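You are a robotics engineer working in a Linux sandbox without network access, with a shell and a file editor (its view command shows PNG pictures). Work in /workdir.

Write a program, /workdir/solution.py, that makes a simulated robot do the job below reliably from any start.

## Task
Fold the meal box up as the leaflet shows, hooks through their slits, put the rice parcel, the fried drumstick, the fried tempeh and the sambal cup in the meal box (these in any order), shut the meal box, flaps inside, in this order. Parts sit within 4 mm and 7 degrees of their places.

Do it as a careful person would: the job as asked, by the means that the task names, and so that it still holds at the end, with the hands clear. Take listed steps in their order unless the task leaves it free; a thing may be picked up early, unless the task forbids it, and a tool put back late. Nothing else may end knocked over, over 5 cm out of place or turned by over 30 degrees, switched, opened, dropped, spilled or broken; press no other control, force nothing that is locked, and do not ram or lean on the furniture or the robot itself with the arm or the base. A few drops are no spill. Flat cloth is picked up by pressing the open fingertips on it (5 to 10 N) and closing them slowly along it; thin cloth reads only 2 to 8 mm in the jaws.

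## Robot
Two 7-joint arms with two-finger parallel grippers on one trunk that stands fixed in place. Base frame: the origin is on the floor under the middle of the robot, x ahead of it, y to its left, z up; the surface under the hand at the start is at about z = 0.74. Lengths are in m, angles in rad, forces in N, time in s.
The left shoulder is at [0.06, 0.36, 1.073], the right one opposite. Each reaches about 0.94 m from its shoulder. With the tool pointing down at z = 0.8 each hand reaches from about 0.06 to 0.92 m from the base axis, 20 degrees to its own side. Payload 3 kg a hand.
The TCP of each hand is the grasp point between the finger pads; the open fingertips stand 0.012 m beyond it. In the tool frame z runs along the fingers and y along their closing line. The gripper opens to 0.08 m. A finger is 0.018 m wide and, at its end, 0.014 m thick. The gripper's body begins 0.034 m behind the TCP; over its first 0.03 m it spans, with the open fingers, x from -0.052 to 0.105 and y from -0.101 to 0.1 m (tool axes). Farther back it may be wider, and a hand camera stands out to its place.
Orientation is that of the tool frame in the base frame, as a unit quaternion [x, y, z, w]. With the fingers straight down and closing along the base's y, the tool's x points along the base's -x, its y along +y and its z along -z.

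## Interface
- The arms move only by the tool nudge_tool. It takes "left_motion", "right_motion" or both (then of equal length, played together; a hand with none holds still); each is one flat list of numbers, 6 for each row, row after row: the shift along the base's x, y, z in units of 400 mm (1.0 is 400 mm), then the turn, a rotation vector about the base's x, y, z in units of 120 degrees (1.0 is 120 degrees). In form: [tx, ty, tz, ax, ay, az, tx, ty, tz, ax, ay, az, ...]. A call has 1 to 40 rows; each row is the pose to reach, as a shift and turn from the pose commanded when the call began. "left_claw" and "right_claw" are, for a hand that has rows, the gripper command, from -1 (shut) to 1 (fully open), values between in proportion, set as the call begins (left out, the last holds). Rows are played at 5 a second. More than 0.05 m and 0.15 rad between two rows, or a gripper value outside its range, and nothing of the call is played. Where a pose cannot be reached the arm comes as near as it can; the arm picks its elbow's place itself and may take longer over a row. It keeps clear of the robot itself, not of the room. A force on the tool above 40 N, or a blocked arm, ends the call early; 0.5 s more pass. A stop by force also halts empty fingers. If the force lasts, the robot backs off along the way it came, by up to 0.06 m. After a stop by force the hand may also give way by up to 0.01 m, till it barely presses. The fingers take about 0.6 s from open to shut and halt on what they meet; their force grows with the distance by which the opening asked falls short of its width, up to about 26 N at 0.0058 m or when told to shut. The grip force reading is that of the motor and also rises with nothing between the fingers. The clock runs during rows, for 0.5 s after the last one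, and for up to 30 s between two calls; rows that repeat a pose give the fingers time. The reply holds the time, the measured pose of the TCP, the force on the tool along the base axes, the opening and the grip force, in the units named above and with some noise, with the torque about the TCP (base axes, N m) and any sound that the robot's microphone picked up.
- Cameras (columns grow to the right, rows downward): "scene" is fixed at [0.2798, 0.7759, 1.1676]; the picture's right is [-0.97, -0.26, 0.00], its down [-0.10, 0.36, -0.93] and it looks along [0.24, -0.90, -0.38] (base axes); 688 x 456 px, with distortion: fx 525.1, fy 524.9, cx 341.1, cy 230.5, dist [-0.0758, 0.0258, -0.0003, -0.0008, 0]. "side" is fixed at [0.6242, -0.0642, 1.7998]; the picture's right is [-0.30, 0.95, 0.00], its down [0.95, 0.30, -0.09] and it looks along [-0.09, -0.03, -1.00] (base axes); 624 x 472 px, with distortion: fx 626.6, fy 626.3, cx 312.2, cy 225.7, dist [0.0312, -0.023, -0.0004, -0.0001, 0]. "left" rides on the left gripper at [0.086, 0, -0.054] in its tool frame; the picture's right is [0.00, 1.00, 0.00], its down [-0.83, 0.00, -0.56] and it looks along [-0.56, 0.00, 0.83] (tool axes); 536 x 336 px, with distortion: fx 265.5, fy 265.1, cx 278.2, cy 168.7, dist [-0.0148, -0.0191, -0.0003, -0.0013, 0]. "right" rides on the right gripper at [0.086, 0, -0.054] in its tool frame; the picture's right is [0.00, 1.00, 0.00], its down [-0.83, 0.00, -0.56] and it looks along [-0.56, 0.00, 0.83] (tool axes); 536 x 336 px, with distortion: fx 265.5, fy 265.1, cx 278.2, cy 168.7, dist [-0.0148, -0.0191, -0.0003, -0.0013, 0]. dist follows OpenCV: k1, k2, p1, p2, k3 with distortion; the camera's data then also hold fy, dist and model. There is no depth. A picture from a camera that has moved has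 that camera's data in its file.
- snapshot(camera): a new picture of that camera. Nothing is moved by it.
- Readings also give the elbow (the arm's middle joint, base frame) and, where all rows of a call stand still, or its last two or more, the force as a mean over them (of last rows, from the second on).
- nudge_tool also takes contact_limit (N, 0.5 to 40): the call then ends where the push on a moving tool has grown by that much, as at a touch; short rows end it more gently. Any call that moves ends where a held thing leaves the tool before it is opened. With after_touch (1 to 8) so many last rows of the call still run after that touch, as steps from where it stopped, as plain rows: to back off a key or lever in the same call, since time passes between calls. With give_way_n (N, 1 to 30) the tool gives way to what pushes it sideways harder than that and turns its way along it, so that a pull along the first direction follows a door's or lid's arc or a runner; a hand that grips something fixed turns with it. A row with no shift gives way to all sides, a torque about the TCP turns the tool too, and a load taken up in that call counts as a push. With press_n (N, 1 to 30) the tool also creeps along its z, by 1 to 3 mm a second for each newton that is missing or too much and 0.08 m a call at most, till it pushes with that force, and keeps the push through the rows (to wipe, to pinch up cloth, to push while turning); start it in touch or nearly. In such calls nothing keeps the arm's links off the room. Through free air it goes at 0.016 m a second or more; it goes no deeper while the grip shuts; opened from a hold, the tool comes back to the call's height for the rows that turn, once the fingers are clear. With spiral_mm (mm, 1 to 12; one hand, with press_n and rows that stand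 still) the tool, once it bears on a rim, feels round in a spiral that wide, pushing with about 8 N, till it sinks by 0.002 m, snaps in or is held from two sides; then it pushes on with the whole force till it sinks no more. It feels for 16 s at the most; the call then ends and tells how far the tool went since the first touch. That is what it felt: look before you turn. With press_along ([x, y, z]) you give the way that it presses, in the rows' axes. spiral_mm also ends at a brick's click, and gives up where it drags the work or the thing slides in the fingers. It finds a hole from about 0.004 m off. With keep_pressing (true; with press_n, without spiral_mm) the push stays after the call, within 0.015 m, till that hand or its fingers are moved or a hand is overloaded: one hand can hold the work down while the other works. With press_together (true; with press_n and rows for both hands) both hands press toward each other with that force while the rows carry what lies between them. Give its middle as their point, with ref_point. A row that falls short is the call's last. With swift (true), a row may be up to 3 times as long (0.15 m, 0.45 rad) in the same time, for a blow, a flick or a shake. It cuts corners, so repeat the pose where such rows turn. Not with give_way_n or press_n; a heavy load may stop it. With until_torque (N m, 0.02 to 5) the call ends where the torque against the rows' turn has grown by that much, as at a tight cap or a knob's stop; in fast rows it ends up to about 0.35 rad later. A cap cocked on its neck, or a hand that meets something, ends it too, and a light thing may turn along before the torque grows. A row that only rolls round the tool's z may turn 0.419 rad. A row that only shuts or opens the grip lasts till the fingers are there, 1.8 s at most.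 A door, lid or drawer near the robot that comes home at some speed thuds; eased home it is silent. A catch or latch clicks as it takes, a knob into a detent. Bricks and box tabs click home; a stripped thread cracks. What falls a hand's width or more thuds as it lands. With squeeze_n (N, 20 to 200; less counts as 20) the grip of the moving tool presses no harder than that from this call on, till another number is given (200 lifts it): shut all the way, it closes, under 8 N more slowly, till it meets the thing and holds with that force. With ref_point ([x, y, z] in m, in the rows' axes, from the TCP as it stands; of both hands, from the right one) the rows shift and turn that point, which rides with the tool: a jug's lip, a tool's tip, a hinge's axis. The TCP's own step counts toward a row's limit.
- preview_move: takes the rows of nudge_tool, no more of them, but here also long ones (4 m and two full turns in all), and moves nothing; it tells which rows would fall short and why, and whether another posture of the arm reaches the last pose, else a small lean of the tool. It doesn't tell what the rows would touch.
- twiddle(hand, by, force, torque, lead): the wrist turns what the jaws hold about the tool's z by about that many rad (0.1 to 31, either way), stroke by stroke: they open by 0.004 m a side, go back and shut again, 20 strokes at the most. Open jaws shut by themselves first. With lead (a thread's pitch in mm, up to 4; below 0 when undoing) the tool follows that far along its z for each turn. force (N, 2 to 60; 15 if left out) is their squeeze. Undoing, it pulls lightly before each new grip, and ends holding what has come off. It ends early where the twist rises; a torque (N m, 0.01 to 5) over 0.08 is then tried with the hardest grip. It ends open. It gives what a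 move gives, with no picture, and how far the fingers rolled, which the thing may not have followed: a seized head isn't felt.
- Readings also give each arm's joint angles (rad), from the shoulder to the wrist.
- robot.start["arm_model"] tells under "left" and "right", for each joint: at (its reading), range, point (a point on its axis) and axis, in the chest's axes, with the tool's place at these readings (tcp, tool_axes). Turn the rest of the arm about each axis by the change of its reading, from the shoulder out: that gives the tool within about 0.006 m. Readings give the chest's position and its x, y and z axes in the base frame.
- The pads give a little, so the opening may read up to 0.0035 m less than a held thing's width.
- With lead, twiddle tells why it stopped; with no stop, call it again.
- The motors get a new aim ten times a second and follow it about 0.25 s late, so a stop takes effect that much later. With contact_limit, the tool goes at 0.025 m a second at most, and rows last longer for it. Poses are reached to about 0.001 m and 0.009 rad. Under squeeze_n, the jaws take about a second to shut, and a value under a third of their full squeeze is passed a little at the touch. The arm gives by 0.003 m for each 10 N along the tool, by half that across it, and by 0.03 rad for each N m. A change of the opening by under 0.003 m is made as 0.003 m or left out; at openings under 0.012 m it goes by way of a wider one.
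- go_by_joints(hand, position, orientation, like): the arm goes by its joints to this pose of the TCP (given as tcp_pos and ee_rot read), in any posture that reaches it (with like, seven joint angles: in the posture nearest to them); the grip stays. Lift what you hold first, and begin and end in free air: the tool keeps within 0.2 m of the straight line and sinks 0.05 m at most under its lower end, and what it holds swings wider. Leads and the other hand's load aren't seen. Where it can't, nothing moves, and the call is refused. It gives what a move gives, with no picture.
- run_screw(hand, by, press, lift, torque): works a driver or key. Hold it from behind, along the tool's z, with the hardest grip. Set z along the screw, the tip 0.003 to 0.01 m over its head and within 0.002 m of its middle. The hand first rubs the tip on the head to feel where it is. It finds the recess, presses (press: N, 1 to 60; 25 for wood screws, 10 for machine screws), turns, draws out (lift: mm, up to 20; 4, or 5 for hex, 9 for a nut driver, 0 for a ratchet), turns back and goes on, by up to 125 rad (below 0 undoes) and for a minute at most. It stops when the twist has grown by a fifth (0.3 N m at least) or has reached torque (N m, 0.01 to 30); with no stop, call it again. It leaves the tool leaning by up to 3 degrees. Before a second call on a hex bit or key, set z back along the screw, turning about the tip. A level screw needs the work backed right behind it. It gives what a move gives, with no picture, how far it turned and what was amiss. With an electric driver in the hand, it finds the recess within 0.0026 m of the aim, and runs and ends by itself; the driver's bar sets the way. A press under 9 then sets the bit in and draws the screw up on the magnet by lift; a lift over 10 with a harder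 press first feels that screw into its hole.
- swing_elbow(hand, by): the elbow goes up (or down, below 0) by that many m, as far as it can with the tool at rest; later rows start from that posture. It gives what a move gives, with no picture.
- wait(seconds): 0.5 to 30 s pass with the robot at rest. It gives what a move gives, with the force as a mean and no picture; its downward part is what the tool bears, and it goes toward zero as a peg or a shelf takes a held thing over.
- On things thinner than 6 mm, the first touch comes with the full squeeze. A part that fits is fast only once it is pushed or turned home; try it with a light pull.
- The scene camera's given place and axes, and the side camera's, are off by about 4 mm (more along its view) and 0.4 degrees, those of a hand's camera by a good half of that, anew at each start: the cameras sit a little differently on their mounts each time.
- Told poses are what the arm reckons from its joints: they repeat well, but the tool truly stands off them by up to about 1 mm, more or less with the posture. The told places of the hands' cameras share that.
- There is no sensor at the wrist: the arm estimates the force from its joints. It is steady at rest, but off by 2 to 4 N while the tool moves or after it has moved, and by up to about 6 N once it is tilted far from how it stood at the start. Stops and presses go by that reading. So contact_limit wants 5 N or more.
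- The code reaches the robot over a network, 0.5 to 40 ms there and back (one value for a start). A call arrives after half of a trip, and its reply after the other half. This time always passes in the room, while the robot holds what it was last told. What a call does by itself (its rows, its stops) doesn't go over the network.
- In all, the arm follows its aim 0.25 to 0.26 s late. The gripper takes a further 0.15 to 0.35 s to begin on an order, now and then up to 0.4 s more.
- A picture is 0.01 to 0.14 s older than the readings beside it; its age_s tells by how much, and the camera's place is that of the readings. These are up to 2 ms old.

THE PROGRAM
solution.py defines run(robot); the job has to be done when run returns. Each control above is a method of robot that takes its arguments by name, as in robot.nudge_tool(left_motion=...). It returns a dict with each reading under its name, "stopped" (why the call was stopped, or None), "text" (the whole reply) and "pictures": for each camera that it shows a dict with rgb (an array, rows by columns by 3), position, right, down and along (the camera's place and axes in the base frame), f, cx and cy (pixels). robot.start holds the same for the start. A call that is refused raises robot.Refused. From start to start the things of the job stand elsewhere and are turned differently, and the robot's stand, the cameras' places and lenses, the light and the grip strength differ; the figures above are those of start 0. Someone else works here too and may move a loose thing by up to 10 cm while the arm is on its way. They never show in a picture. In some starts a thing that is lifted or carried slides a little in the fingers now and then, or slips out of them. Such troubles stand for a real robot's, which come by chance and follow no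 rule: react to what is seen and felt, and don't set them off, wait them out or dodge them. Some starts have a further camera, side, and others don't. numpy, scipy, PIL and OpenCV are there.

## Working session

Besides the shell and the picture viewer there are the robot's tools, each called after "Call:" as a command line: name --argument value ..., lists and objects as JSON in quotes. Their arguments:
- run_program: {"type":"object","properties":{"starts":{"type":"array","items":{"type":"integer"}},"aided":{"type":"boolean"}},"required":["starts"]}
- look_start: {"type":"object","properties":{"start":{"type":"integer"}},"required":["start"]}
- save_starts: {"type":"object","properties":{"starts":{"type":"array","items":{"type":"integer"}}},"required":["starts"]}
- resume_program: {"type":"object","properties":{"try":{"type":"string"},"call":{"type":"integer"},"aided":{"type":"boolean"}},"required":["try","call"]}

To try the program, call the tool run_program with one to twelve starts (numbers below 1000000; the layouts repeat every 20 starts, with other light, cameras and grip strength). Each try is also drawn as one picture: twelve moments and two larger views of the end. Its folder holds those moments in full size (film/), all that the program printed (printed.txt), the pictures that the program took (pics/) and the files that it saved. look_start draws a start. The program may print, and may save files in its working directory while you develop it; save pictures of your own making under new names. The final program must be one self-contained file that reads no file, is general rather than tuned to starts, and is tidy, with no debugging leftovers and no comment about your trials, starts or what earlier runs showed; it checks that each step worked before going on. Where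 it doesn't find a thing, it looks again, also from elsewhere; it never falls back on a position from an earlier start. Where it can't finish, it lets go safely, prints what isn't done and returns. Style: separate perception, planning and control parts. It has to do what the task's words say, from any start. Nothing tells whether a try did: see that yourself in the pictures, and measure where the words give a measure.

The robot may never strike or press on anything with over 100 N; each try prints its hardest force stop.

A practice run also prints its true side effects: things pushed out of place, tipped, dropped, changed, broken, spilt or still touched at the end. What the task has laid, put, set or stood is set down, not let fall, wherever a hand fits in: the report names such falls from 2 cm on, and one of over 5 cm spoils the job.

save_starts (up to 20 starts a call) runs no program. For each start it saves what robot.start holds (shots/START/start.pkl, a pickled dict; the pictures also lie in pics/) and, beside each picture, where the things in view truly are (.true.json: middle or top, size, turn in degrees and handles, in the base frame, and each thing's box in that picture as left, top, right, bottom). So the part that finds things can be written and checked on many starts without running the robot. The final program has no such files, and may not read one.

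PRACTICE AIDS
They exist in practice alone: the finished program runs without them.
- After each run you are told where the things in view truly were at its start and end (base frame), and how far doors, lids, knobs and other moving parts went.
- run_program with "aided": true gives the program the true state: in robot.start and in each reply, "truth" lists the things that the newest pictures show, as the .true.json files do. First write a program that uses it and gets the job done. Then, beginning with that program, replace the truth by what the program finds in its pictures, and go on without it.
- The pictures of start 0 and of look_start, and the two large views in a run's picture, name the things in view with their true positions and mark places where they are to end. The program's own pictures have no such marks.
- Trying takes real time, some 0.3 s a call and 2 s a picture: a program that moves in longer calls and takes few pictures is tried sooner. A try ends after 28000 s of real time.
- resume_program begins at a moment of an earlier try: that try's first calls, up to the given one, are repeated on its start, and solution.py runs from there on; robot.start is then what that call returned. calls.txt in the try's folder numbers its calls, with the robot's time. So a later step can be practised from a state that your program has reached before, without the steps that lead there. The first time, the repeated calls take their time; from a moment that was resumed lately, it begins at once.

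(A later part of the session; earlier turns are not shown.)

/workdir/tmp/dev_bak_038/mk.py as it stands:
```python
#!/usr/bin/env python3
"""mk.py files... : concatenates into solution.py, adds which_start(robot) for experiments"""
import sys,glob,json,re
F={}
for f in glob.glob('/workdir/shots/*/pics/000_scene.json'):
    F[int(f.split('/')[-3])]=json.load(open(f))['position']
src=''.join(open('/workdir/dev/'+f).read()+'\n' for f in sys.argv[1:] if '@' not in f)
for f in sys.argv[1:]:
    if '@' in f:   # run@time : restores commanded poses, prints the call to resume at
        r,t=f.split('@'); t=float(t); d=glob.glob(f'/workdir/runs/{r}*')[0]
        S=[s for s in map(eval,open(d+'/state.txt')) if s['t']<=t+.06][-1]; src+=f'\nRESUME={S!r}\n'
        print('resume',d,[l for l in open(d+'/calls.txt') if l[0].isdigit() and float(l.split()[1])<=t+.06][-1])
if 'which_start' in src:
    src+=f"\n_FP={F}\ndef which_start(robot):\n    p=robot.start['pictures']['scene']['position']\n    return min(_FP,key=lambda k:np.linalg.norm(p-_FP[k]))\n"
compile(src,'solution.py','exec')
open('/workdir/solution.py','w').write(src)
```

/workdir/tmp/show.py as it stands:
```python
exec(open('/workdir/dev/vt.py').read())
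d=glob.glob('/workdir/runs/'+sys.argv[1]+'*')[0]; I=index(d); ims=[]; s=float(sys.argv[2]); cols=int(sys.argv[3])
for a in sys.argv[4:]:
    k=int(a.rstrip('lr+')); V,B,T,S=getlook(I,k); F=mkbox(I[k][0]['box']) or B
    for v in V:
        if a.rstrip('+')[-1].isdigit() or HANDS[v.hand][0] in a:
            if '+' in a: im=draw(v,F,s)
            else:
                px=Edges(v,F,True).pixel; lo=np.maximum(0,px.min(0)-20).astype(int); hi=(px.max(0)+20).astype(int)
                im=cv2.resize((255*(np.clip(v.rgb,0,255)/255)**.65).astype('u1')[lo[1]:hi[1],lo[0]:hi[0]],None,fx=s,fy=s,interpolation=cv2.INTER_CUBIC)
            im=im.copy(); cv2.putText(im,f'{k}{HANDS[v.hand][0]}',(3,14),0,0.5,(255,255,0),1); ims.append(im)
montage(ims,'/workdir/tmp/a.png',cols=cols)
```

```bash
cd /workdir && grep -c click runs/061_start183/log.txt; awk '/^== 24/{p=1} p' runs/061_start183/log.txt | grep -E 'click|90.3 -68|LOOK|-57' | cut -c1-170; echo; awk '/^== 24/{p=1} p' runs/061_start186/log.txt | cut -c1-170; echo;  awk '/^== 13/{p=1} /^== 15/{p=0} p' runs/061_start195/log.txt | cut -c1-190; python3 tmp/show.py 061_start183 1.2 2 102l 102r
```

```text
4
tuck [ 82. -57.  62.] 56.9 807.5 l[-0.3 -0.1  1.9] F[-2. -1.  4.] | [ 0. -4.  1.] 0 t0 BW=90 LID=77.7
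tuck [ 90.3 -68.   60. ] 69.9 813.1 l[-0.4 -0.1  1. ] F[-2. -1.  1.] | [ 0. -4.  1.] 0 t0 FLT=89.8 LID=88.7 TF=90
LOOK102 817.6 lr [443.8  -5.1] -89.3 a0.62 err[ 0.1 -0.2] 0.0 LID=51/50 TF=88/86 BRT=87/90 FRT=88/90 BLT=86/90 FLT=88/90
tuck [ 82. -57.  62.] 56.1 831.5 l[0.  0.1 0.4] F[-1. -2.  1.] | [-0. -3.  1.] 0 t0 LID=80.3 TF=106.1
tuck [ 90.3 -68.   60. ] 70.1 836.4 l[0.1 0.2 0.3] F[-0. -0.  1.] | [-0. -3.  1.] 0 t0 LID=89.8 TF=88.6
LOOK104 842.1 lr [440.9  -5.1] -89.0 a0.61 err[ 0.1 -0.1] -0.1 LID=52/52 TF=88/86 BRT=87/90 FRT=88/90 BLT=86/90 FLT=88/90
tuck [ 82. -57.  62.] 57.1 856.5 l[-0.   0.3  3.2] F[-3. -2.  6.] | [-0. -8.  1.] 1 t0 BW=89.2 LID=76.2 TF=127.9
tuck [ 90.3 -68.   60. ] 70.2 861.3 l[-0.1 -0.5  0.4] F[-0. -0.  0.] | [-0. -8.  1.] 1 t0 LID=90 TF=87.6
LOOK106 867.2 lr [433.8  -5.1] -87.7 a0.61 err[0.1 0.8] 0.1 LID=52/52 TF=89/87 BRT=87/90 FRT=88/90 BLT=87/90 FLT=88/90
tuck [ 82. -57.  62.] 56.5 881.2 l[-0.   0.4  1.3] F[-1.  1.  2.] | [-0. -5.  1.] 1 t0 LID=79.7 TF=107.9
tuck [ 90.3 -68.   60. ] 69.6 886.0 l[ 0.1 -0.1  0.9] F[-2.  0.  1.] | [-0. -5.  1.] 1 t0 LID=90.1 TF=87.1
LOOK108 891.7 lr [429.8  -5.7] -87.3 a0.58 err[0.7 0.7] -0.2 LID=53/53 TF=89/87 BRT=87/90 FRT=88/89 BLT=87/90 FLT=88/90
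tuck [ 82. -57.  62.] 56.4 905.6 l[ 0.1 -0.1  1.6] F[ 1. -1.  4.] | [ 0. -5.  1.] 0 t0 LID=80 TF=107.5
tuck [ 90.3 -68.   60. ] 70.3 910.4 l[-0.1  0.   0.5] F[ 0. -1.  2.] | [ 0. -5.  1.] 0 t0 LID=90.6 TF=86.8
LOOK110 916.2 lr [426.1  -5.8] -86.7 a0.58 err[-0.1  1.1] -0.1 LID=54/54 TF=89/87 BRT=87/90 FRT=88/89 BLT=87/90 FLT=88/89
tuck [ 82. -57.  62.] 56.7 930.6 l[-0.1 -0.   2.2] F[-2. -0.  4.] | [ 1. -6.  1.] 1 t0 LID=78.7 TF=109.4
tuck [ 90.3 -68.   60. ] 69.8 935.4 l[ 0.2 -0.   0.5] F[-2.  0.  1.] | [ 1. -6.  1.] 1 t0 LID=90.5 TF=86.8
LOOK112 941.4 lr [421.1  -7.1] -86.4 a0.58 err[0.1 1.1] 0.0 LID=54/54 TF=89/87 BRT=87/90 FRT=88/89 BLT=87/90 FLT=88/89
tuck [ 82. -57.  62.] 56.1 955.0 l[-0.2 -0.   0.7] F[-1. -1.  3.] | [-0. -4.  1.] 0 t0 LID=81 TF=106.5
tuck [ 90.3 -68.   60. ] 70.1 959.9 l[-0.2  0.6  0.4] F[-1. -1.  1.] | [-0. -4.  1.] 0 t0 BLT=89.8 LID=90.5 TF=86.8
LOOK114 966.0 lr [417.9  -6.8] -85.9 a0.55 err[-0.1  0.9] 0.1 LID=54/55 TF=89/87 BRT=87/90 FRT=87/89 BLT=87/90 FLT=88/89
tuck [ 82. -57.  62.] 56.3 981.0 l[-0.7  0.1 -0.2] F[-1. -1. -0.] | [-0. -4.  1.] -0 t0 LID=82.3 TF=104.4
tuck [ 90.3 -68.   60. ] 70.2 985.9 l[0.1 0.2 0.7] F[-1.  1.  0.] | [-0. -4.  1.] -0 t0 LID=90.2 TF=86.7
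LOOK116 991.7 lr [415.3  -7.5] -85.8 a0.53 err[0.5 1.3] 0.2 LID=55/55 TF=89/87 BRT=87/90 FRT=87/89 BLT=87/90 FLT=88/89

== 24 shut the lid with its flaps inside 811.8
on lid 816.8 l[-0.   0.2  0.3] F[-3. -0.  1.] | [-0. -1.  1.] 0 t0 LID=60.8
backed 822.1 r[1.  0.5 0.1] F[1. 1. 0.] | [-0. -1.  1.] -1 t0 
tuck [ 62.  -45.9  85.1  12. ] 56.0 825.7 l[-0.5 -0.3  0.6] F[-1. -1. -1.] | [-0. -3.  1.] -1 t0 BW=89.1 TF=113.7
tuck [ 82. -57.  62.] 57.1 827.2 l[0.5 0.4 4.1] F[-3. -0.  7.] | [ 1. -7.  1.] 0 t0 LID=75.1
tuck [ 82. -68.  61.] 70.5 828.5 l[0.1 0.9 2.1] F[-1.  1.  4.] | [ 1. -7.  1.] 0 t0 FW=88.9 LID=77.1 TF=87.5
tuck [ 90.3 -68.   60. ] 69.9 832.8 l[ 0.4 -0.3  1.6] F[-4. -3.  4.] | [ 1. -7.  1.] -1 t0 LID=88.1 TF=47.7
LOOK100 837.5 lr [ 458.3 -110. ] -89.5 a0.61 err[-0.   1.3] 0.0 LID=48/49 TF=52/50 BRT=87/90 FRT=86/90 BLT=88/90 FLT=87/90
== 24 shut the lid with its flaps inside RETRY 837.5
on lid 842.1 l[ 0.   0.4 -0.3] F[-3. -0. -2.] | [ 0. -1.  1.] -0 t0 FRT=89.7 LID=61.7 TF=50.2
backed 847.4 r[-0.3  0.3  0.1] F[ 1. -0. -1.] | [ 0. -2.  1.] -0 t0 FLT=89.8
tuck [ 62.  -45.9  85.1  12. ] 56.3 850.1 l[ 0.  -1.   0.6] F[-1. -2. -0.] | [ 1. -2.  1.] -0 t0 TF=111.7
tuck [ 82. -57.  62.] 57.4 851.7 l[-0.1  0.1  2.6] F[-2. -3.  5.] | [ 1. -6.  1.] 1 t0 LID=77.7 TF=110.4
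tuck [ 82. -68.  61.] 70.2 852.9 l[-0.4  0.3  0.5] F[-2. -2.  0.] | [ 1. -8.  1.] 1 t0 LID=80.5 TF=91
tuck [ 90.3 -68.   60. ] 70.2 856.5 l[ 0.2 -0.3  0.6] F[-2. -1. -0.] | [ 1. -9.  1.] 1 t0 LID=90.6 TF=85.9
LOOK102 862.2 lr [ 450.7 -110.6] -89.2 a0.71 err[-0.4  1.8] 0.1 LID=90/91 TF=90/86 BRT=87/90 FRT=85/90 BLT=88/90 FLT=86/90
end 862.2 | [ 0. -2.  1.] 0 t0 
end+30 869.0 | [ 0. -2.  1.] 0 t0 
END 869.0 LID=90.6 TF=85.9 RW=90.3 RWG=92.6 BW=88.8 BRT=90.2 BRH=92.3 FRT=89.6 FRH=92.5 LW=90.3 LWG=92.6 FW=88.8 BLT=90.2 BLH=92.4 FLT=89.7 FLH=92

== 13 hook in the four corners 378.1
LOOK36 386.2 l [ 535.6 -145.3] 90.3 a0.80 err[ 0.7 -0.6] -0.2 
caught up 1.0 aim 1.0 du -1.3 395.0 l[ 0.7 -2.7  1.5] F[ 0. -6. -0.] | [-1.  1.  1.] -0 t0 FRH=92.9
caught up 1.0 aim 0.2 du -1.5 397.3 l[ 0.7 -2.5  1.8] F[ 0. -7.  1.] | [-1.  1.  1.] 1 t0 FW=0.8
caught up 1.0 aim -0.6 du -1.6 399.8 l[ 0.7 -2.4  1.5] F[-2. -6. -0.] | [-1.  1.  1.] 1 t0 
prised 402.8 l[ 0.3 -1.5  2.1] F[-1. -3.  2.] | [0. 1. 1.] 1 t0 FW=44.1
   !! heard: click
pressed 410.1 l[ 3.6 -1.8  0. ] F[ 5. -4.  0.] r[ 0.2 -0.8  8.7] F[-3.  5. 24.] | [-1.  1.  1.] 1 t0 FRT=90.6 FW=90.5
off 411.5 | [-1.  1.  1.] 1 t0 
LOOK38 421.0 lr [ 535.6 -145.5] 90.3 a0.72 err[ 0.5 -0.6] -0.3 FRT=85/91 FW=88/90
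== 13 hook in the four corners 421.0
LOOK39 433.6 r [ 535.9 -147. ] 90.5 a0.72 err[0.  0.1] -0.1 
   !! heard: click
pressed 442.1 r[-3.5 -1.   0.2] F[-7. -1. -1.] l[-1.2 -0.7  8.9] F[ 3.  4. 19.] | [-0. -0.  1.] 0 t0 BRT=62 FLT=90.7
off 444.2 | [-0. -0.  1.] 0 t0 
LOOK41 454.3 lr [ 536.7 -146.1] 90.6 a0.75 err[ 0.9 -0.7] -0.1 FRT=86/90 FW=89/90 FLT=86/91
== 13 hook in the four corners 454.3
pinched 1.30 466.8 l[0.  0.7 0.4] F[-0. -4. -0.] | [-1.  1.  1.] 0 t0 
tipped 472.5 l[-0.4 -0.   1.6] F[1. 1. 5.] | [-1. 60. 59.] -1 t89 BW=89.1
   !! heard: click
pressed 477.1 r[-2.  -0.6  0. ] F[-6.  2. -2.] l[ 1.5 -1.   1.1] F[3. 2. 5.] | [ 2. 60. 59.] -1 t89 BLT=90.7 RW=92.1
LOOK43 495.1 lr [ 536.8 -146.7] 90.6 a0.65 err[ 0.3 -0.8] -0.0 LID=-2/-1 BW=89/89 FRT=86/90 BLT=88/91 FLT=88/90
== 13 hook in the four corners 495.1
LOOK45 498.1 lr [ 536.8 -146.6] 90.6 a0.66 err[ 0.4 -0.8] -0.0 FRT=86/90 BLT=88/91 FLT=88/90
   !! heard: click
squeeze 0 505.2 l[ 1.1 -0.2  0.1] F[ 3. -1.  0.] r[-0.5 -0.4 -0.2] F[-3. -1. -1.] | [-0.  1.  1.] -1 t0 BRT=88.9
squeeze 4 506.1 l[ 3.8 -0.6  0.2] F[8. 0. 1.] r[-4.1 -0.7  0.5] F[-9. -1. -1.] | [-0. -0.  1.] -1 t0 BRT=90.8
off 507.4 | [-0.  1.  1.] -1 t0 
LOOK47 510.3 lr [ 536.8 -146.9] 90.2 a0.68 err[ 0.1 -0.8] 0.2 BRT=86/91 FRT=86/90 BLT=88/91 FLT=88/90
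== 14 turn the box round 510.3
pinched 1.10 519.2 r[ 0.2 -0.4 -0.2] F[-0. -0. -1.] | [2. 1. 1.] -0 t0 LW=89.8
LOOK49 537.1 lr [ 538.5 -146.2] -89.9 a0.69 err[-0.8  0.5] 0.1 BRT=86/91 FRT=86/90 BLT=88/90 FLT=88/90
```

View /workdir/runs/061_start183/film.png

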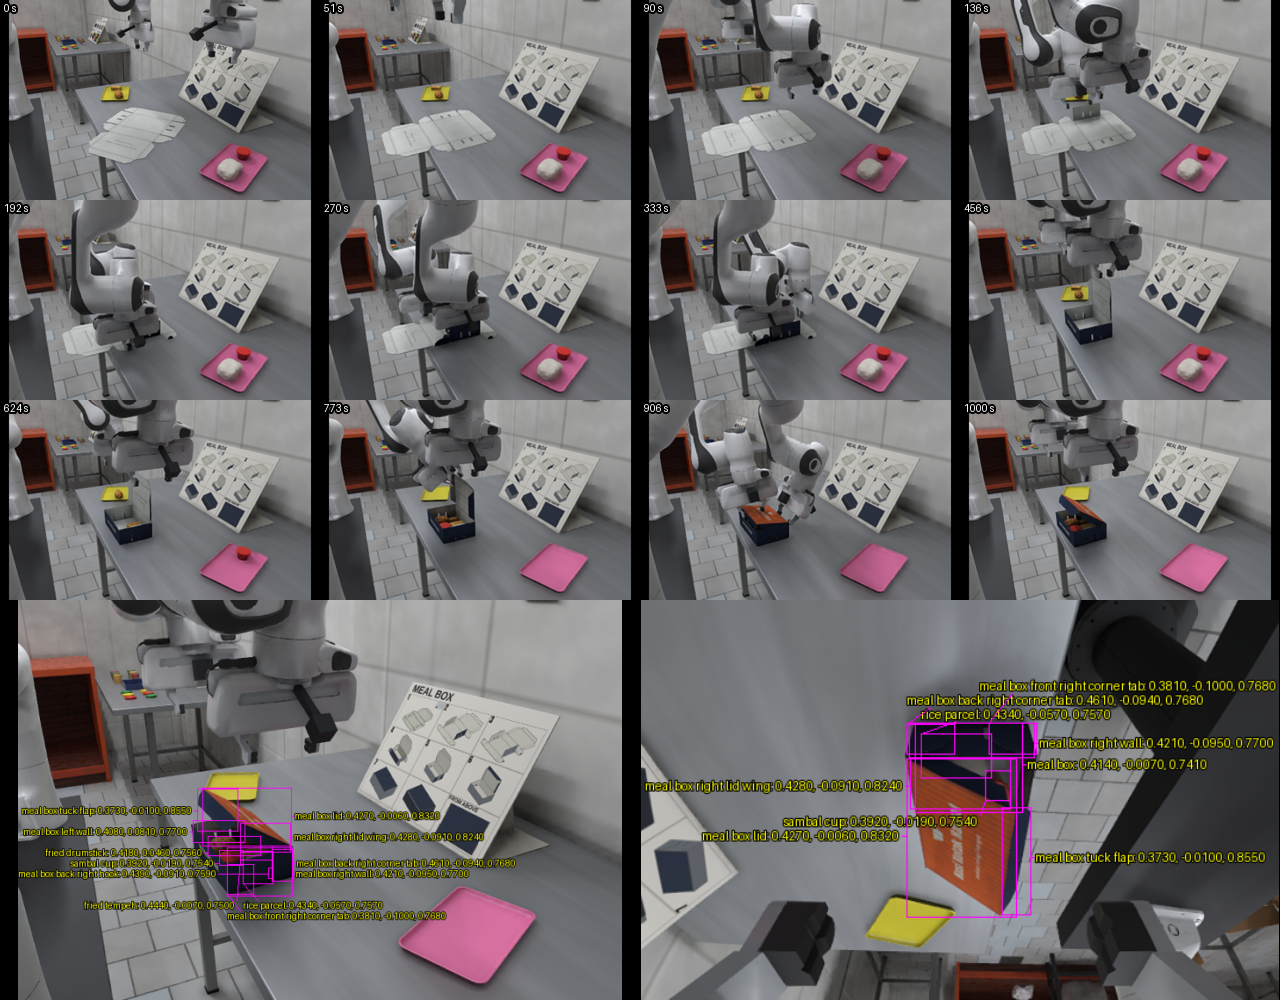

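```bash
cd /workdir
ls runs/061_start183 | head -20; grep -o 'tuck flap turns[^;]*' -r runs/061_start183/*.txt runs/061_start183/*.json 2>/dev/null | head; awk '$2>791 && $2<819' runs/061_start183/calls.txt | cut -c1-150; cat dev/dbg.py
```

```text
calls.txt
film
film.png
joints.txt
log.txt
looks.txt
pics
printed.txt
solution.py
tasks.txt
487 791.8 s wait
488 791.8 s snapshot
489 791.9 s snapshot
490 797.0 s nudge_tool
491 802.3 s nudge_tool
492 805.5 s nudge_tool
493 807.5 s nudge_tool
494 808.7 s nudge_tool
495 811.8 s nudge_tool
496 813.1 s nudge_tool
497 816.6 s nudge_tool
498 817.6 s wait
499 817.7 s snapshot
500 817.7 s snapshot
np.set_printoptions(precision=1, suppress=True, linewidth=200)
LOG=open('log.txt','w')
def log(*a):
    print(*a,file=LOG); LOG.flush()
SH={'meal box':'box','left wall':'LW','right wall':'RW','front wall':'FW','back wall':'BW','lid':'LID','tuck flap':'TF','left lid wing':'LWG','right lid wing':'RWG'}
for a in('front','back'):
    for b in('left','right'):
        SH[f'{a} {b} corner tab']=(a[0]+b[0]).upper()+'T'; SH[f'{a} {b} hook']=(a[0]+b[0]).upper()+'H'
def truth(r): return {SH.get(t['name'].replace('meal box ',''),t['name']):t for t in r.get('truth',[])}
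SEEN={}
JL=open('joints.txt','w')
def pz(P): return (P.p.tolist(),P.R.tolist())
def trace_text(A):
    TR.update(truth(A.reading))
    print(A.reading['time'],*[A.reading[n+k] for n in HANDS.values() for k in('_joint angles','_elbow')],file=JL); JL.flush()
    for l in A.reading['text'].split('\n'):
        if (not l.startswith(('time','left','right','chest')) or ':' not in l or ' hand ' in l) and 'stops so far' not in l: log('   !!',l[:150])
def st(A,tag,*hs):
    T=truth(A.reading); b=T.get('box')
    new={k:T[k]['now'] for k in sorted(T) if abs(T[k].get('now',0)-SEEN.get(k,0))>0.7}
    log(tag,A.reading['time'],*[f"{HANDS[h][0]}{A.pose(h).p-A.aim(h).p} F{(A.read(h,'contact_force')@A.frame.R).round()}" for h in hs],
        f"| {A.frame.inverse().apply(1000*vec(*b['centre'])).round()} {wrap(b['yaw']-A.frame.yaw):.0f} t{b['tilt']}" if b else '',' '.join(f"{k}={v:g}" for k,v in new.items()))
    SEEN.update(new)
def js(A): log([(A.reading[n+'_joint angles'],A.reading[n+'_elbow']) for n in HANDS.values()])
LR={1:'R',-1:'L'}; FB={-1:'F',1:'B'}
TN={'lid':'LID','tuck':'TF'}
for s_ in(1,-1):
    TN['side',s_]=LR[s_]+'W'; TN['wing',s_]=LR[s_]+'WG'; TN['wall',s_]=FB[s_]+'W'
    for e_ in(1,-1): TN['tab',s_,e_]=FB[e_]+LR[s_]+'T'; TN['hook',s_,e_]=FB[e_]+LR[s_]+'H'
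LOOKS=open('looks.txt','w'); VIEWS=[]; TR={}
def trace_edge(s): log('edge',[(int(MAP_X[i]),round(float(s[i]),2)) for i in np.flatnonzero((s>.3)&(s==ndimage.maximum_filter1d(s,9)))])
def trace_view(J,hand,reply,parts):
    TR.update(truth(J.arms.reading)); TR.update(truth(reply)); p=reply['pictures'][HANDS[hand]]
    VIEWS.append(dict(hand=hand,off=J.arms.offsets[hand].tolist(),t=J.arms.reading['time'],pos=list(map(float,p['position'])),arms={h:(pz(J.arms.measured(h)),J.arms.gap(h)) for h in HANDS}))
def true_frame():
    b=TR['box']; yaw=b['yaw']
    ax=[heading(TR[k]['axis'])-o for k,o in(('LW',90),('RW',-90),('FW',180),('BW',0),('LID',0)) if k in TR]
    ax=[a for a in ax if abs(wrap(a-yaw))<1]
    if ax: yaw+=wrap(ax[0]-yaw)*0.8
    return flat_pose(b['centre'][0]*1000,b['centre'][1]*1000,740,yaw)
def bz(b): return b and (b.frame.p.tolist(),float(b.frame.yaw),{k:float(v) for k,v in b.angles.items()})
def trace_look(J,views,box,scans):
    rec=dict(views=VIEWS[-len(views):],prior=bz(J.box),box=bz(box),scans=scans,mounts={h:pz(m) for h,m in J.mounts.items()})
    s=f"LOOK{len(VIEWS)} {VIEWS[-1]['t']} {''.join(HANDS[v.hand][0] for v in views)}"
    if box: s+=f" {box.frame.p[:2]} {box.frame.yaw:.1f} a{agreement(views,box):.2f}"
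    if 'box' in TR:
        F=true_frame(); rec['true']=bz(Box(F,{k:TR.get(n,{}).get('now',0) for k,n in TN.items()}))
        if box:
            s+=f" err{F.inverse().apply(box.frame.p)[:2]} {wrap(box.frame.yaw-F.yaw):.1f} "
            s+=' '.join(f"{n}={box.angles[k]:.0f}/{TR[n]['now']:.0f}" for k,n in TN.items() if n in TR and (k in(scans or()) or abs(box.angles[k]-TR[n]['now'])>max(3,300/PANELS[k].length)))
    elif box: s+=' '+' '.join(f"{TN[k]}={box.angles[k]:.0f}" for k in scans or())
    log(s); print(repr(rec),file=LOOKS); LOOKS.flush()
def true_food(food):
    t=TR.get(food.name)
    return t and flat_pose(*(1000*vec(*t['centre'][:2])),1000*t['foot_top_z'][0],t['yaw']+90*(food is TEMPEH)+180*(food is DRUMSTICK))
def ferr(food,p):
    T=true_food(food); return f"err{T.inverse().apply(p.p)} {wrap(p.yaw-T.yaw,food.period):.0f}" if T else f"{p.p} {p.yaw:.0f}"
def trace_food(F,poses):
    P=sorted(poses,key=lambda p:-F.merit(p)-.2*F.on_tray(p))
    log(f'  food{len(VIEWS)}',F.food.name[-6:],*([ferr(F.food,P[0])] if P else []),*[f"{F.merit(p):.2f}{'t'*F.on_tray(p)}" for p in P[:2]])
def trace_held(P,F,hand,nominal,seen):
    log('  held nominal',ferr(F.food,nominal),f'{F.merit(nominal):.2f} seen',ferr(F.food,seen),f'{F.merit(seen):.2f} tilt',TR.get(F.food.name,{}).get('tilt'),f'gap {P.arms.gap(hand):.1f}')
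def trace_stock(P):
    log('  stock',*[f"{f.name[-6:]} {p.p[:2].round()} {p.yaw:.0f} {ferr(f,P.bench.box.frame@p) if TR else ''} t{TR.get(f.name,{}).get('tilt')};" for f,p in P.packed.items()])
TASKS=open('tasks.txt','w'); ALL=[]
def stages():
    S=[getattr(getattr(t.act,'func',t.act),'__self__',None) for t in ALL]
    return [s for s in S if isinstance(s,Folder)][0],[s for s in S if isinstance(s,Packer)][0]
def trace_task(task,B,attempt):
    A=B.arms; F,P=stages(); log(f"== {ALL.index(task)} {task.aim} {'RETRY '*(attempt>{1:9,13:3}.get(ALL.index(task),0))}{A.reading['time']}")
    print(repr(dict(n=ALL.index(task),t=A.reading['time'],cmd={h:pz(p) for h,p in A.commanded.items()},box=bz(B.box),mounts={h:pz(m) for h,m in B.mounts.items()},holder=B.holder,off={h:o.tolist() for h,o in A.offsets.items()},
        edge=B.table and int(B.table.edge),place=F.place and pz(F.place),rise={h:float(r) for h,r in F.rise.items()},packed={f.name:pz(p) for f,p in P.packed.items()})),file=TASKS); TASKS.flush()
RESUME=[]; LAST=99
def trace_start(B,tasks):
    ALL.extend(tasks)
    if not RESUME: return tasks[:LAST]
    R=min(RESUME,key=lambda r:abs(r['t']+.5-B.arms.reading['time'])); F,P=stages(); mk=lambda t:Pose(t[0],np.array(t[1])); b=R['box']
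    B.arms.commanded={h:mk(t) for h,t in R['cmd'].items()}; B.believe(Box(flat_pose(*b[0],b[1]),b[2])); B.mounts.update({h:mk(m) for h,m in R['mounts'].items()}); B.holder=R['holder']
    B.arms.offsets.update({h:vec(*o) for h,o in R.get('off',{}).items()})
    B.table=Table.__new__(Table); B.table.edge=R['edge']; B.table.room=np.full((400,800),99.); F.place=mk(R['place']); F.rise=R['rise']
    P.packed.update({f:mk(R['packed'][f.name]) for f in SPOTS if f.name in R['packed']})
    return tasks[R['n']:LAST]
def trace_end(B):
    st(B.arms,'end'); B.arms.wait(5); st(B.arms,'end+30')
    for c in('scene','side'):
        with suppress(B.robot.Refused): TR.update(truth(B.robot.snapshot(camera=c)))
    log('END',B.arms.reading['time'],' '.join(f"{n}={TR[n]['now']:g}" for n in TN.values() if n in TR))
```

```bash
cd /workdir && cat dev/ctl.py; for r in runs/059_* runs/060_* runs/061_*; do echo "$(basename $r) $(grep -E '^tuck \[ (62\.|82\. -57)' $r/log.txt | head -2 | sed -E 's/tuck \[[^]]*\] [0-9.]+ [0-9.]+ ([lr])\[ *[-0-9.]+ +[-0-9.]+ +([-0-9.]+) *\] F(\[[^]]*\]) \| (\[[^]]*\]) -?[0-9]+ t[0-9]+/\1 dz\2 \4/' | tr -s ' ' | tr '\n' ';')"; done
```

```text
# ======================================================================================
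# Control
# ======================================================================================

class Setback(Exception):
    """A move was cut short, or a check showed that a step has not worked."""


class Arms:
    """Plays waypoints, given in a movable work frame, on both arms."""

    def __init__(self, robot):
        self.robot = robot
        self.frame = Pose((0, 0, TABLE))
        self.reading = robot.wait(seconds=0.5)
        self.offsets = {hand: np.zeros(3) for hand in HANDS}
        self.commanded = {hand: self.measured(hand) for hand in HANDS}
        self.clicks = 0
        self.still = True

    def read(self, hand, what):
        return np.array(self.reading[f"{HANDS[hand]}_{what}"], float)

    def measured(self, hand):
        return Pose(1000 * self.read(hand, "tcp_pos") + self.offsets[hand],
                    Rotation.from_quat(self.read(hand, "ee_rot")).as_matrix())

    def correct(self, hand, by):
        """Take it from now on that a hand stands so far from where its arm reckons."""
        self.offsets[hand] += by
        self.commanded[hand] = self.commanded[hand].shifted(*by)

    def pose(self, hand):
        return self.frame.inverse() @ self.measured(hand)

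    def aim(self, hand):
        return (self.frame.inverse() @ self.commanded[hand]).at(FAST)

    def gap(self, hand):
        return 1000 * float(self.read(hand, "finger_gap"))

    def wait(self, seconds):
        self.reading = self.robot.wait(seconds=float(np.clip(seconds, 0.5, 30)))
        self.still = True

    def go(self, hand, *way, gap=None, **options):
        self.move({hand: way}, {} if gap is None else {hand: gap}, **options)

    def pinch(self, hand):
        """Shut the fingers on a piece of card."""
        self.go(hand, gap=0)
        st(self, f'pinched {self.gap(hand):.2f}', hand)  #DEV
        if not 0.3 < self.gap(hand) < 6:
            raise Setback("the fingers have missed the card")

    def move(self, ways, gaps=None, carrying=False, **options):
        """Move the hands together along their waypoints, with their openings set at the outset."""
        paths = {hand: interpolate(hand, self.commanded[hand], [self.frame @ pose for pose in way])
                 for hand, way in ways.items()}
        count = max(map(len, paths.values()))
        paths = {hand: path + path[-1:] * (count - len(path)) for hand, path in paths.items()}
        standing, done = dict(self.commanded), 0
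        while done < count:
            stop = self.play({hand: path[done:done + 40] for hand, path in paths.items()}, gaps or {}, options)
            if not stop:
                done += 40
            elif "left the tool" not in stop and "contact_limit" in options:
                return
            elif "left the tool" in stop and not carrying:
                # Two open fingers on the card count as holding it, so that letting go of it stops the move.
                done += int(re.search(r"row (\d+)", stop)[1]) - 1
                paths = {hand: paths.get(hand, [standing[hand]] * count) for hand in HANDS}
            else:
                raise Setback(f"a move was {stop}")

    def play(self, paths, gaps, options):
        """One call of the robot; returns why it was stopped, if it was."""
        call = dict(options)
        for hand, path in paths.items():
            origin, rows = self.commanded[hand], []
            for pose in path:
                rows += list((pose.p - origin.p) / 400)
                rows += list(Rotation.from_matrix(pose.R @ origin.R.T).as_rotvec() / np.radians(120))
            call[f"{HANDS[hand]}_motion"] = [float(value) for value in rows]
            if hand in gaps:
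                call[f"{HANDS[hand]}_claw"] = float(np.clip(gaps[hand] / 40 - 1, -1, 1))
        try:
            self.reading = self.robot.nudge_tool(**call)
        except self.robot.Refused as refusal:
            raise Setback(f"a move was refused: {refusal}")
        self.still = False
        self.clicks += self.reading["text"].count("click")
        trace_text(self)  #DEV
        if self.reading["stopped"]:
            self.commanded = {hand: self.measured(hand) for hand in HANDS}
            return self.reading["stopped"]
        self.commanded.update({hand: path[-1] for hand, path in paths.items()})
        short = [hand for hand in paths if f"{HANDS[hand]} hand out of reach" in self.reading["text"]]
        if short:
            log('SHORT', [(h, self.aim(h).p, self.pose(h).p, self.reading[HANDS[h] + '_joint angles']) for h in short])  #DEV
            self.commanded.update({hand: self.measured(hand) for hand in short})
            raise Setback("an arm fell short of its pose")

    def go_by_joints(self, hand, pose, like):
        """In free air: to a pose in the base frame, in the posture nearest to these joint angles."""
        try:
            self.reading = self.robot.go_by_joints(
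                hand=HANDS[hand], position=((pose.p - self.offsets[hand]) / 1000).tolist(),
                orientation=Rotation.from_matrix(pose.R).as_quat().tolist(), like=like.tolist())
        except self.robot.Refused as refusal:
            raise Setback(f"a move was refused: {refusal}")
        self.still = False
        trace_text(self)  #DEV
        self.commanded[hand] = pose
        if self.reading["stopped"] or np.linalg.norm(self.measured(hand).p - pose.p) > 3:
            self.commanded = {each: self.measured(each) for each in HANDS}
            raise Setback("an arm fell short of its pose")

    def settle(self, hand, spread):
        """In free air: swing the elbow out or in, till the third joint leads the first by spread."""
        for _ in range(3):
            joints = self.read(hand, "joint angles")
            lack = spread - (joints[2] - joints[0])
            if abs(lack) < 0.3:
                break
            self.go_by_joints(hand, self.commanded[hand], joints + 0.6 * lack * vec(-1, 0, 1, 0, 0, 0, 0))
059_start141 l dz1. [-0. -1. 1.] BW=89.1 LID=60.4 TF=109.7;l dz1. [-0. -5. 1.] LID=79.7 TF=107.3;
059_start142 r dz3.2 [1. 0. 1.] BW=89.3 LID=59.3 TF=103.1;r dz0.6 [ 1. -3. 1.] LID=81.5 TF=99.2;
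059_start143 l dz0.9 [-2. -0. 1.] BW=89.1 TF=109.3;l dz0.7 [-2. -4. 1.] LID=80.6 TF=104.5;
059_start145 
059_start146 l dz0.4 [ 1. -1. 1.] BW=89 LID=62.5 TF=111.6;l dz0.9 [ 1. -5. 1.] LID=80.3 TF=106.4;
059_start148 l dz1.9 [-1. -1. 1.] BW=89.1 LID=59.2 TF=108;l dz0.1 [ 0. -4. 1.] LID=80.4 TF=105.9;
059_start152 r dz0.1 [-1. -0. 1.] BW=89 TF=109;r dz3.3 [-1. -4. 1.] LID=77.3 TF=110.6;
059_start154 l dz0.4 [-2. -2. 1.] BW=89.1 LID=62.5 TF=112.4;l dz2.3 [-1. -6. 1.] LID=78.5 TF=108.8;
059_start155 
059_start156 l dz0.9 [-0. -1. 1.] BW=89.1 TF=110.9;l dz1. [ 1. -4. 1.] LID=80.2 TF=106.6;
059_start157 l dz2.4 [-0. 0. 1.] BW=89.6 LID=59 LWG=96.9 TF=106.3;l dz1. [-1. -3. 1.] LID=79.7 LWG=101.5 TF=104.2;
059_start158 r dz1.1 [ 1. -1. 1.] BW=89.1 LID=62.1 TF=109.9;r dz0.8 [ 1. -4. 1.] LID=80.6 TF=104.3;
060_start145 r dz1. [ 0. -0. 1.] BW=89.4 LID=60.4 TF=105.1;r dz0.3 [ 0. -4. 1.] LID=80.5 TF=102.7;
060_start152 r dz1.1 [-1. -1. 1.] BW=88.9 TF=110.4;r dz1.2 [-3. -5. 1.] LID=79.8 TF=107.7;
060_start155 
060_start160 r dz3.4 [-1. 1. 1.] BW=89.6 LID=58.5 TF=103.1;r dz0.5 [-1. -0. 1.] FRT=89.8 LID=80 TF=95.6;
060_start164 r dz3. [-2. 2. 1.] BW=89 LID=59.7 TF=99.7;r dz0.8 [-2. -0. 1.] LID=80.8 TF=92.5;
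060_start167 r dz1.1 [-0. -0. 1.] BW=89 TF=107.1;r dz0.4 [-0. -2. 1.] LID=81.2 TF=98.2;
060_start169 l dz1.4 [ 2. -0. 1.] BW=88.9 TF=106.1;l dz1.3 [ 2. -3. 1.] LID=80.4 TF=98.8;
060_start170 l dz3.2 [ 1. -1. 1.] BW=89.3 LID=58.5 TF=105.2;l dz0.9 [ 1. -3. 1.] LID=80.4 TF=101.9;
060_start171 l dz0.3 [1. 0. 1.] BW=88.9 TF=111.5;l dz0.3 [ 1. -4. 1.] LID=80.9 TF=106.3;
060_start173 l dz1.2 [-1. -0. 1.] BW=88.9 LID=60.5 TF=108.8;l dz0.2 [-1. -3. 1.] LID=81 TF=105.8;
060_start175 
060_start179 l dz3.3 [0. 0. 1.] BW=89.6 LID=58.9 TF=102.1;l dz0.6 [-1. -1. 1.] LID=81.2 TF=94.2;
061_start181 l dz1. [ 1. -1. 1.] BW=88.9 LID=62.6 TF=109.2;l dz0.9 [ 1. -5. 1.] LID=81 TF=103.2;
061_start183 l dz2.1 [ 0. -1. 1.] BW=89.1 LID=59.2 TF=109.8;l dz1.9 [ 0. -4. 1.] BW=90 LID=77.7;
061_start185 r dz3.3 [-0. -0. 1.] BW=88.8 LID=59.6 TF=101;r dz0.5 [-0. -1. 1.] LID=81.2 TF=93.4;
061_start186 l dz0.6 [-0. -3. 1.] BW=89.1 TF=113.7;l dz4.1 [ 1. -7. 1.] LID=75.1;
061_start188 r dz2.4 [-1. -1. 1.] BW=89.1 LID=58.8 LW=91.5 LWG=93.8 TF=105.4;r dz1. [-1. -4. 1.] FRT=89.8 LID=80.1 TF=102;
061_start189 l dz1.6 [-1. 1. 1.] BW=88.9 FW=89.8 TF=105.1;l dz0.9 [-1. -6. 1.] LID=80.6 TF=106.3;
061_start191 l dz1.4 [-1. 2. 1.] BW=88.9 FLT=89.8 LID=63 TF=104.3;l dz0.8 [-1. -2. 1.] LID=81.8 TF=94.2;
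061_start194 l dz0.7 [ 1. -2. 1.] BW=89.2 TF=113.3;l dz2.5 [ 1. -6. 1.] LID=77.8 TF=110.2;
061_start195 l dz3.4 [ 1. -0. 1.] LID=59.6 RW=101.9 RWG=127 TF=101;l dz0.1 [ 0. -1. 1.] BW=90.6 LID=80 RWG=159.2 TF=96;
061_start196 l dz2. [ 1. -0. 1.] BW=89.3 FLT=89.8 LID=59.9 TF=106.6;l dz0.1 [ 1. -3. 1.] LID=81.3 TF=101.1;
061_start197 r dz2.4 [-1. 0. 1.] LID=58.9 TF=103.9;r dz0.6 [-1. -2. 1.] LID=80.1 TF=97.6;
061_start198 r dz2.3 [-2. -0. 1.] BW=88.9 LID=60 TF=105.9;r dz0. [-1. -3. 1.] LID=81.4 TF=100.2;
```

```bash
cd /workdir && for r in runs/05[3-9]_* runs/06*; do s=$(grep -E '^LOOK' $r/log.txt 2>/dev/null | grep -oE 'LID=[-0-9]+/[3-7][0-9] TF=[-0-9]+/([6-9][0-9]|1[0-9][0-9])' | head -3 | tr '\n' ';'); [ -n "$s" ] && echo "$(basename $r) $s maxTF $(grep -oE ' TF=[0-9.]+( |$)' $r/log.txt | cut -d= -f2 | sort -n | tail -1)"; done; python3 dev/mk.py 061_start183@24; cat dev/x11.py
```

```text
055_start2 LID=68/65 TF=60/61;LID=68/65 TF=62/63;LID=64/61 TF=64/64; maxTF 114.5
061_start183 LID=51/50 TF=88/86;LID=52/52 TF=88/86;LID=52/52 TF=89/87; maxTF 127.9
resume /workdir/runs/061_start183 487 791.8 s wait

ts0=trace_start
def trace_start(B,tasks):
    t=ts0(B,tasks); B.arms.commanded={h:B.arms.measured(h) for h in HANDS}
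    B.doubts={"lid": (20, 95), "tuck": (20, 60), **dict.fromkeys(WINGS, (0, 20))}
    B.expect(dict.fromkeys(("lid", "tuck", *WINGS), 90)); B.inspect(*HANDS)
    return tasks[-1:]
```

```bash
cd /workdir && cat > dev/x12.py <<'E'
ts0=trace_start
def trace_start(B,tasks):
    t=ts0(B,tasks); t[-1].tries=1
    return t
E
python3 dev/mk.py x12.py 061_start183@24
```

```text
resume /workdir/runs/061_start183 487 791.8 s wait
```

Call:
resume_program --try "061_start183" --call 489 --aided true

```text
start 183: the program ran to its end; ended at 823 s after 15 calls; force stops 0; side effects: none; picture: runs/062_start183/film.png
truly, at the start (base frame, m): meal box middle [0.523, 0.017, 0.741], turned 129.0 degrees; rice parcel middle [0.605, -0.369, 0.76], turned 109.0 degrees; meal box inside top [0.523, 0.017, 0.741], turned 129.0 degrees; fried drumstick middle [0.521, 0.34, 0.759], turned 165.0 degrees; fried tempeh middle [0.538, 0.431, 0.753], turned 151.0 degrees; sambal cup middle [0.692, -0.333, 0.757], turned 113.0 degrees; meal box front right corner tab middle [0.521, 0.156, 0.741], turned to 0.0 degrees (shut 90.0, open 0.0); yellow tray middle [0.517, 0.369, 0.746], turned 157.0 degrees; meal box front wall middle [0.59, 0.072, 0.741], turned to -0.0 degrees (shut 90.0, open 0.0); pink tray middle [0.642, -0.354, 0.746], turned 113.0 degrees; meal box right wall middle [0.449, 0.109, 0.741], turned to 0.0 degrees (shut 90.0, open 0.0); meal box back left hook middle [0.548, -0.136, 0.741], turned to 0.0 degrees (shut 90.0, open 0.0); meal box left wall middle [0.596, -0.074, 0.741], turned to 0.0 degrees (shut 90.0, open 0.0); meal box back left corner tab middle [0.525, -0.121, 0.741], turned to 0.0 degrees (shut 90.0, open 0.0); meal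 box front left hook middle [0.667, -0.04, 0.741], turned to 0.0 degrees (shut 90.0, open 0.0); meal box front left corner tab middle [0.657, -0.014, 0.741], turned to 0.0 degrees (shut 90.0, open 0.0)
truly, at the end (base frame, m): meal box middle [0.444, -0.005, 0.741], turned -89.0 degrees; rice parcel middle [0.459, -0.056, 0.757], turned 94.0 degrees; meal box right lid wing middle [0.446, -0.09, 0.789], turned to 92.8 degrees (shut 90.0, open 0.0); meal box left lid wing middle [0.443, 0.08, 0.789], turned to 92.7 degrees (shut 90.0, open 0.0); meal box right wall middle [0.445, -0.093, 0.77], turned to 90.4 degrees (shut 90.0, open 0.0); meal box left wall middle [0.442, 0.083, 0.77], turned to 90.0 degrees (shut 90.0, open 0.0); meal box back right corner tab middle [0.485, -0.095, 0.768], turned to 90.3 degrees (shut 90.0, open 0.0); meal box back left corner tab middle [0.482, 0.086, 0.768], turned to 90.3 degrees (shut 90.0, open 0.0); meal box front right corner tab middle [0.405, -0.096, 0.768], turned to 89.8 degrees (shut 90.0, open 0.0); meal box front left corner tab middle [0.402, 0.084, 0.768], turned to 89.8 degrees (shut 90.0, open 0.0); meal box back right hook middle [0.464, -0.09, 0.759], turned to 92.1 degrees (shut 90.0, open 0.0); meal box lid middle [0.445, -0.005, 0.799], turned to 89.2 degrees (shut 90.0, open 0.0); meal box tuck flap middle [0.387, -0.006, 0.786], turned to 89.1 degrees (shut 90.0, open 0.0); meal box back wall middle [0.502, -0.004, 0.769], turned to 89.9 degrees (shut 90.0, open 0.0); meal box front wall middle [0.385, -0.006, 0.769], turned to 89.3 degrees (shut 90.0, open 0.0); yellow tray middle [0.517, 0.369, 0.746], turned 157.0 degrees
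truly, parts that move: meal box front right corner tab turns from 90 (shut) to 0 (open) degrees: 0 at the start, -0.2 to 90.6 on the way, 89.8 at the end; meal box front wall turns from 90 (shut) to 0 (open) degrees: -0 at the start, -0.1 to 90.5 on the way, 89.3 at the end; meal box right wall turns from 90 (shut) to 0 (open) degrees: 0 at the start, 0 to 168.5 on the way, 90.4 at the end; meal box back left hook turns from 90 (shut) to 0 (open) degrees: 0 at the start, -0.2 to 172 on the way, 92 at the end; meal box left wall turns from 90 (shut) to 0 (open) degrees: 0 at the start, 0 to 167.8 on the way, 90 at the end; meal box back left corner tab turns from 90 (shut) to 0 (open) degrees: 0 at the start, -0.2 to 123.4 on the way, 90.3 at the end; meal box front left hook turns from 90 (shut) to 0 (open) degrees: 0 at the start, -0.2 to 172 on the way, 92.1 at the end; meal box front left corner tab turns from 90 (shut) to 0 (open) degrees: 0 at the start, -0.2 to 90.6 on the way, 89.8 at the end
The meal box is folded, filled and shut.
```

```bash
cd /workdir; cut -c1-170 runs/062_start183/log.txt
```

```text
== 24 shut the lid with its flaps inside 792.9
on lid 796.8 l[-0.1 -0.3  0.5] F[-0. -0.  1.] | [-1.  1.  1.] 0 t0 BLH=92.1 FLH=92.1 FLT=90 FRT=89.9 FW=89.8 LID=61.2 LW=90 LWG=92.7 RWG=92.8 TF=33.6
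backed 802.1 r[-0.2 -0.1 -0.2] F[-2.  1. -0.] | [-1. -1.  1.] -1 t0 BRH=92.2 BRT=90.3 BW=90.2 RW=90.4
tuck [ 62.  -45.9  85.1  12. ] 56.1 805.7 l[-0.1  0.2  1.1] F[-1.  0.  2.] | [ 0. -1.  1.] -1 t0 LID=58.3 TF=112.8
tuck [ 82. -57.  62.] 57.4 807.3 l[-0.1  0.2  2.6] F[-2. -1.  4.] | [ 0. -5.  1.] 0 t0 LID=76.3 TF=110.5
tuck [ 82. -68.  61.] 70.3 808.5 l[-0.6  0.7  0.4] F[-0. -1.  0.] | [ 0. -4.  1.] 0 t0 LID=79.7 TF=94.4
tuck [ 90.3 -68.   60. ] 70.3 812.2 l[-0.  -0.4  0.7] F[-1. -1.  2.] | [ 0. -4.  1.] 0 t0 BLT=90.3 LID=89.2 TF=89.1
LOOK2 816.8 lr [443.1  -5.7] -88.9 a0.71 err[ 0.7 -0.9] -0.0 LID=91/89 TF=90/89 BRT=87/90 FRT=88/90 BLT=88/90 FLT=88/90
end 816.8 | [-1.  1.  1.] -0 t0 
end+30 823.4 | [-1.  1.  1.] -0 t0 
END 823.4 LID=89.2 TF=89.1 RW=90.4 RWG=92.8 BW=89.9 BRT=90.3 BRH=92.1 FRT=89.8 LW=90 LWG=92.7 FW=89.3 BLT=90.3 BLH=92 FLT=89.8 FLH=92.1
```

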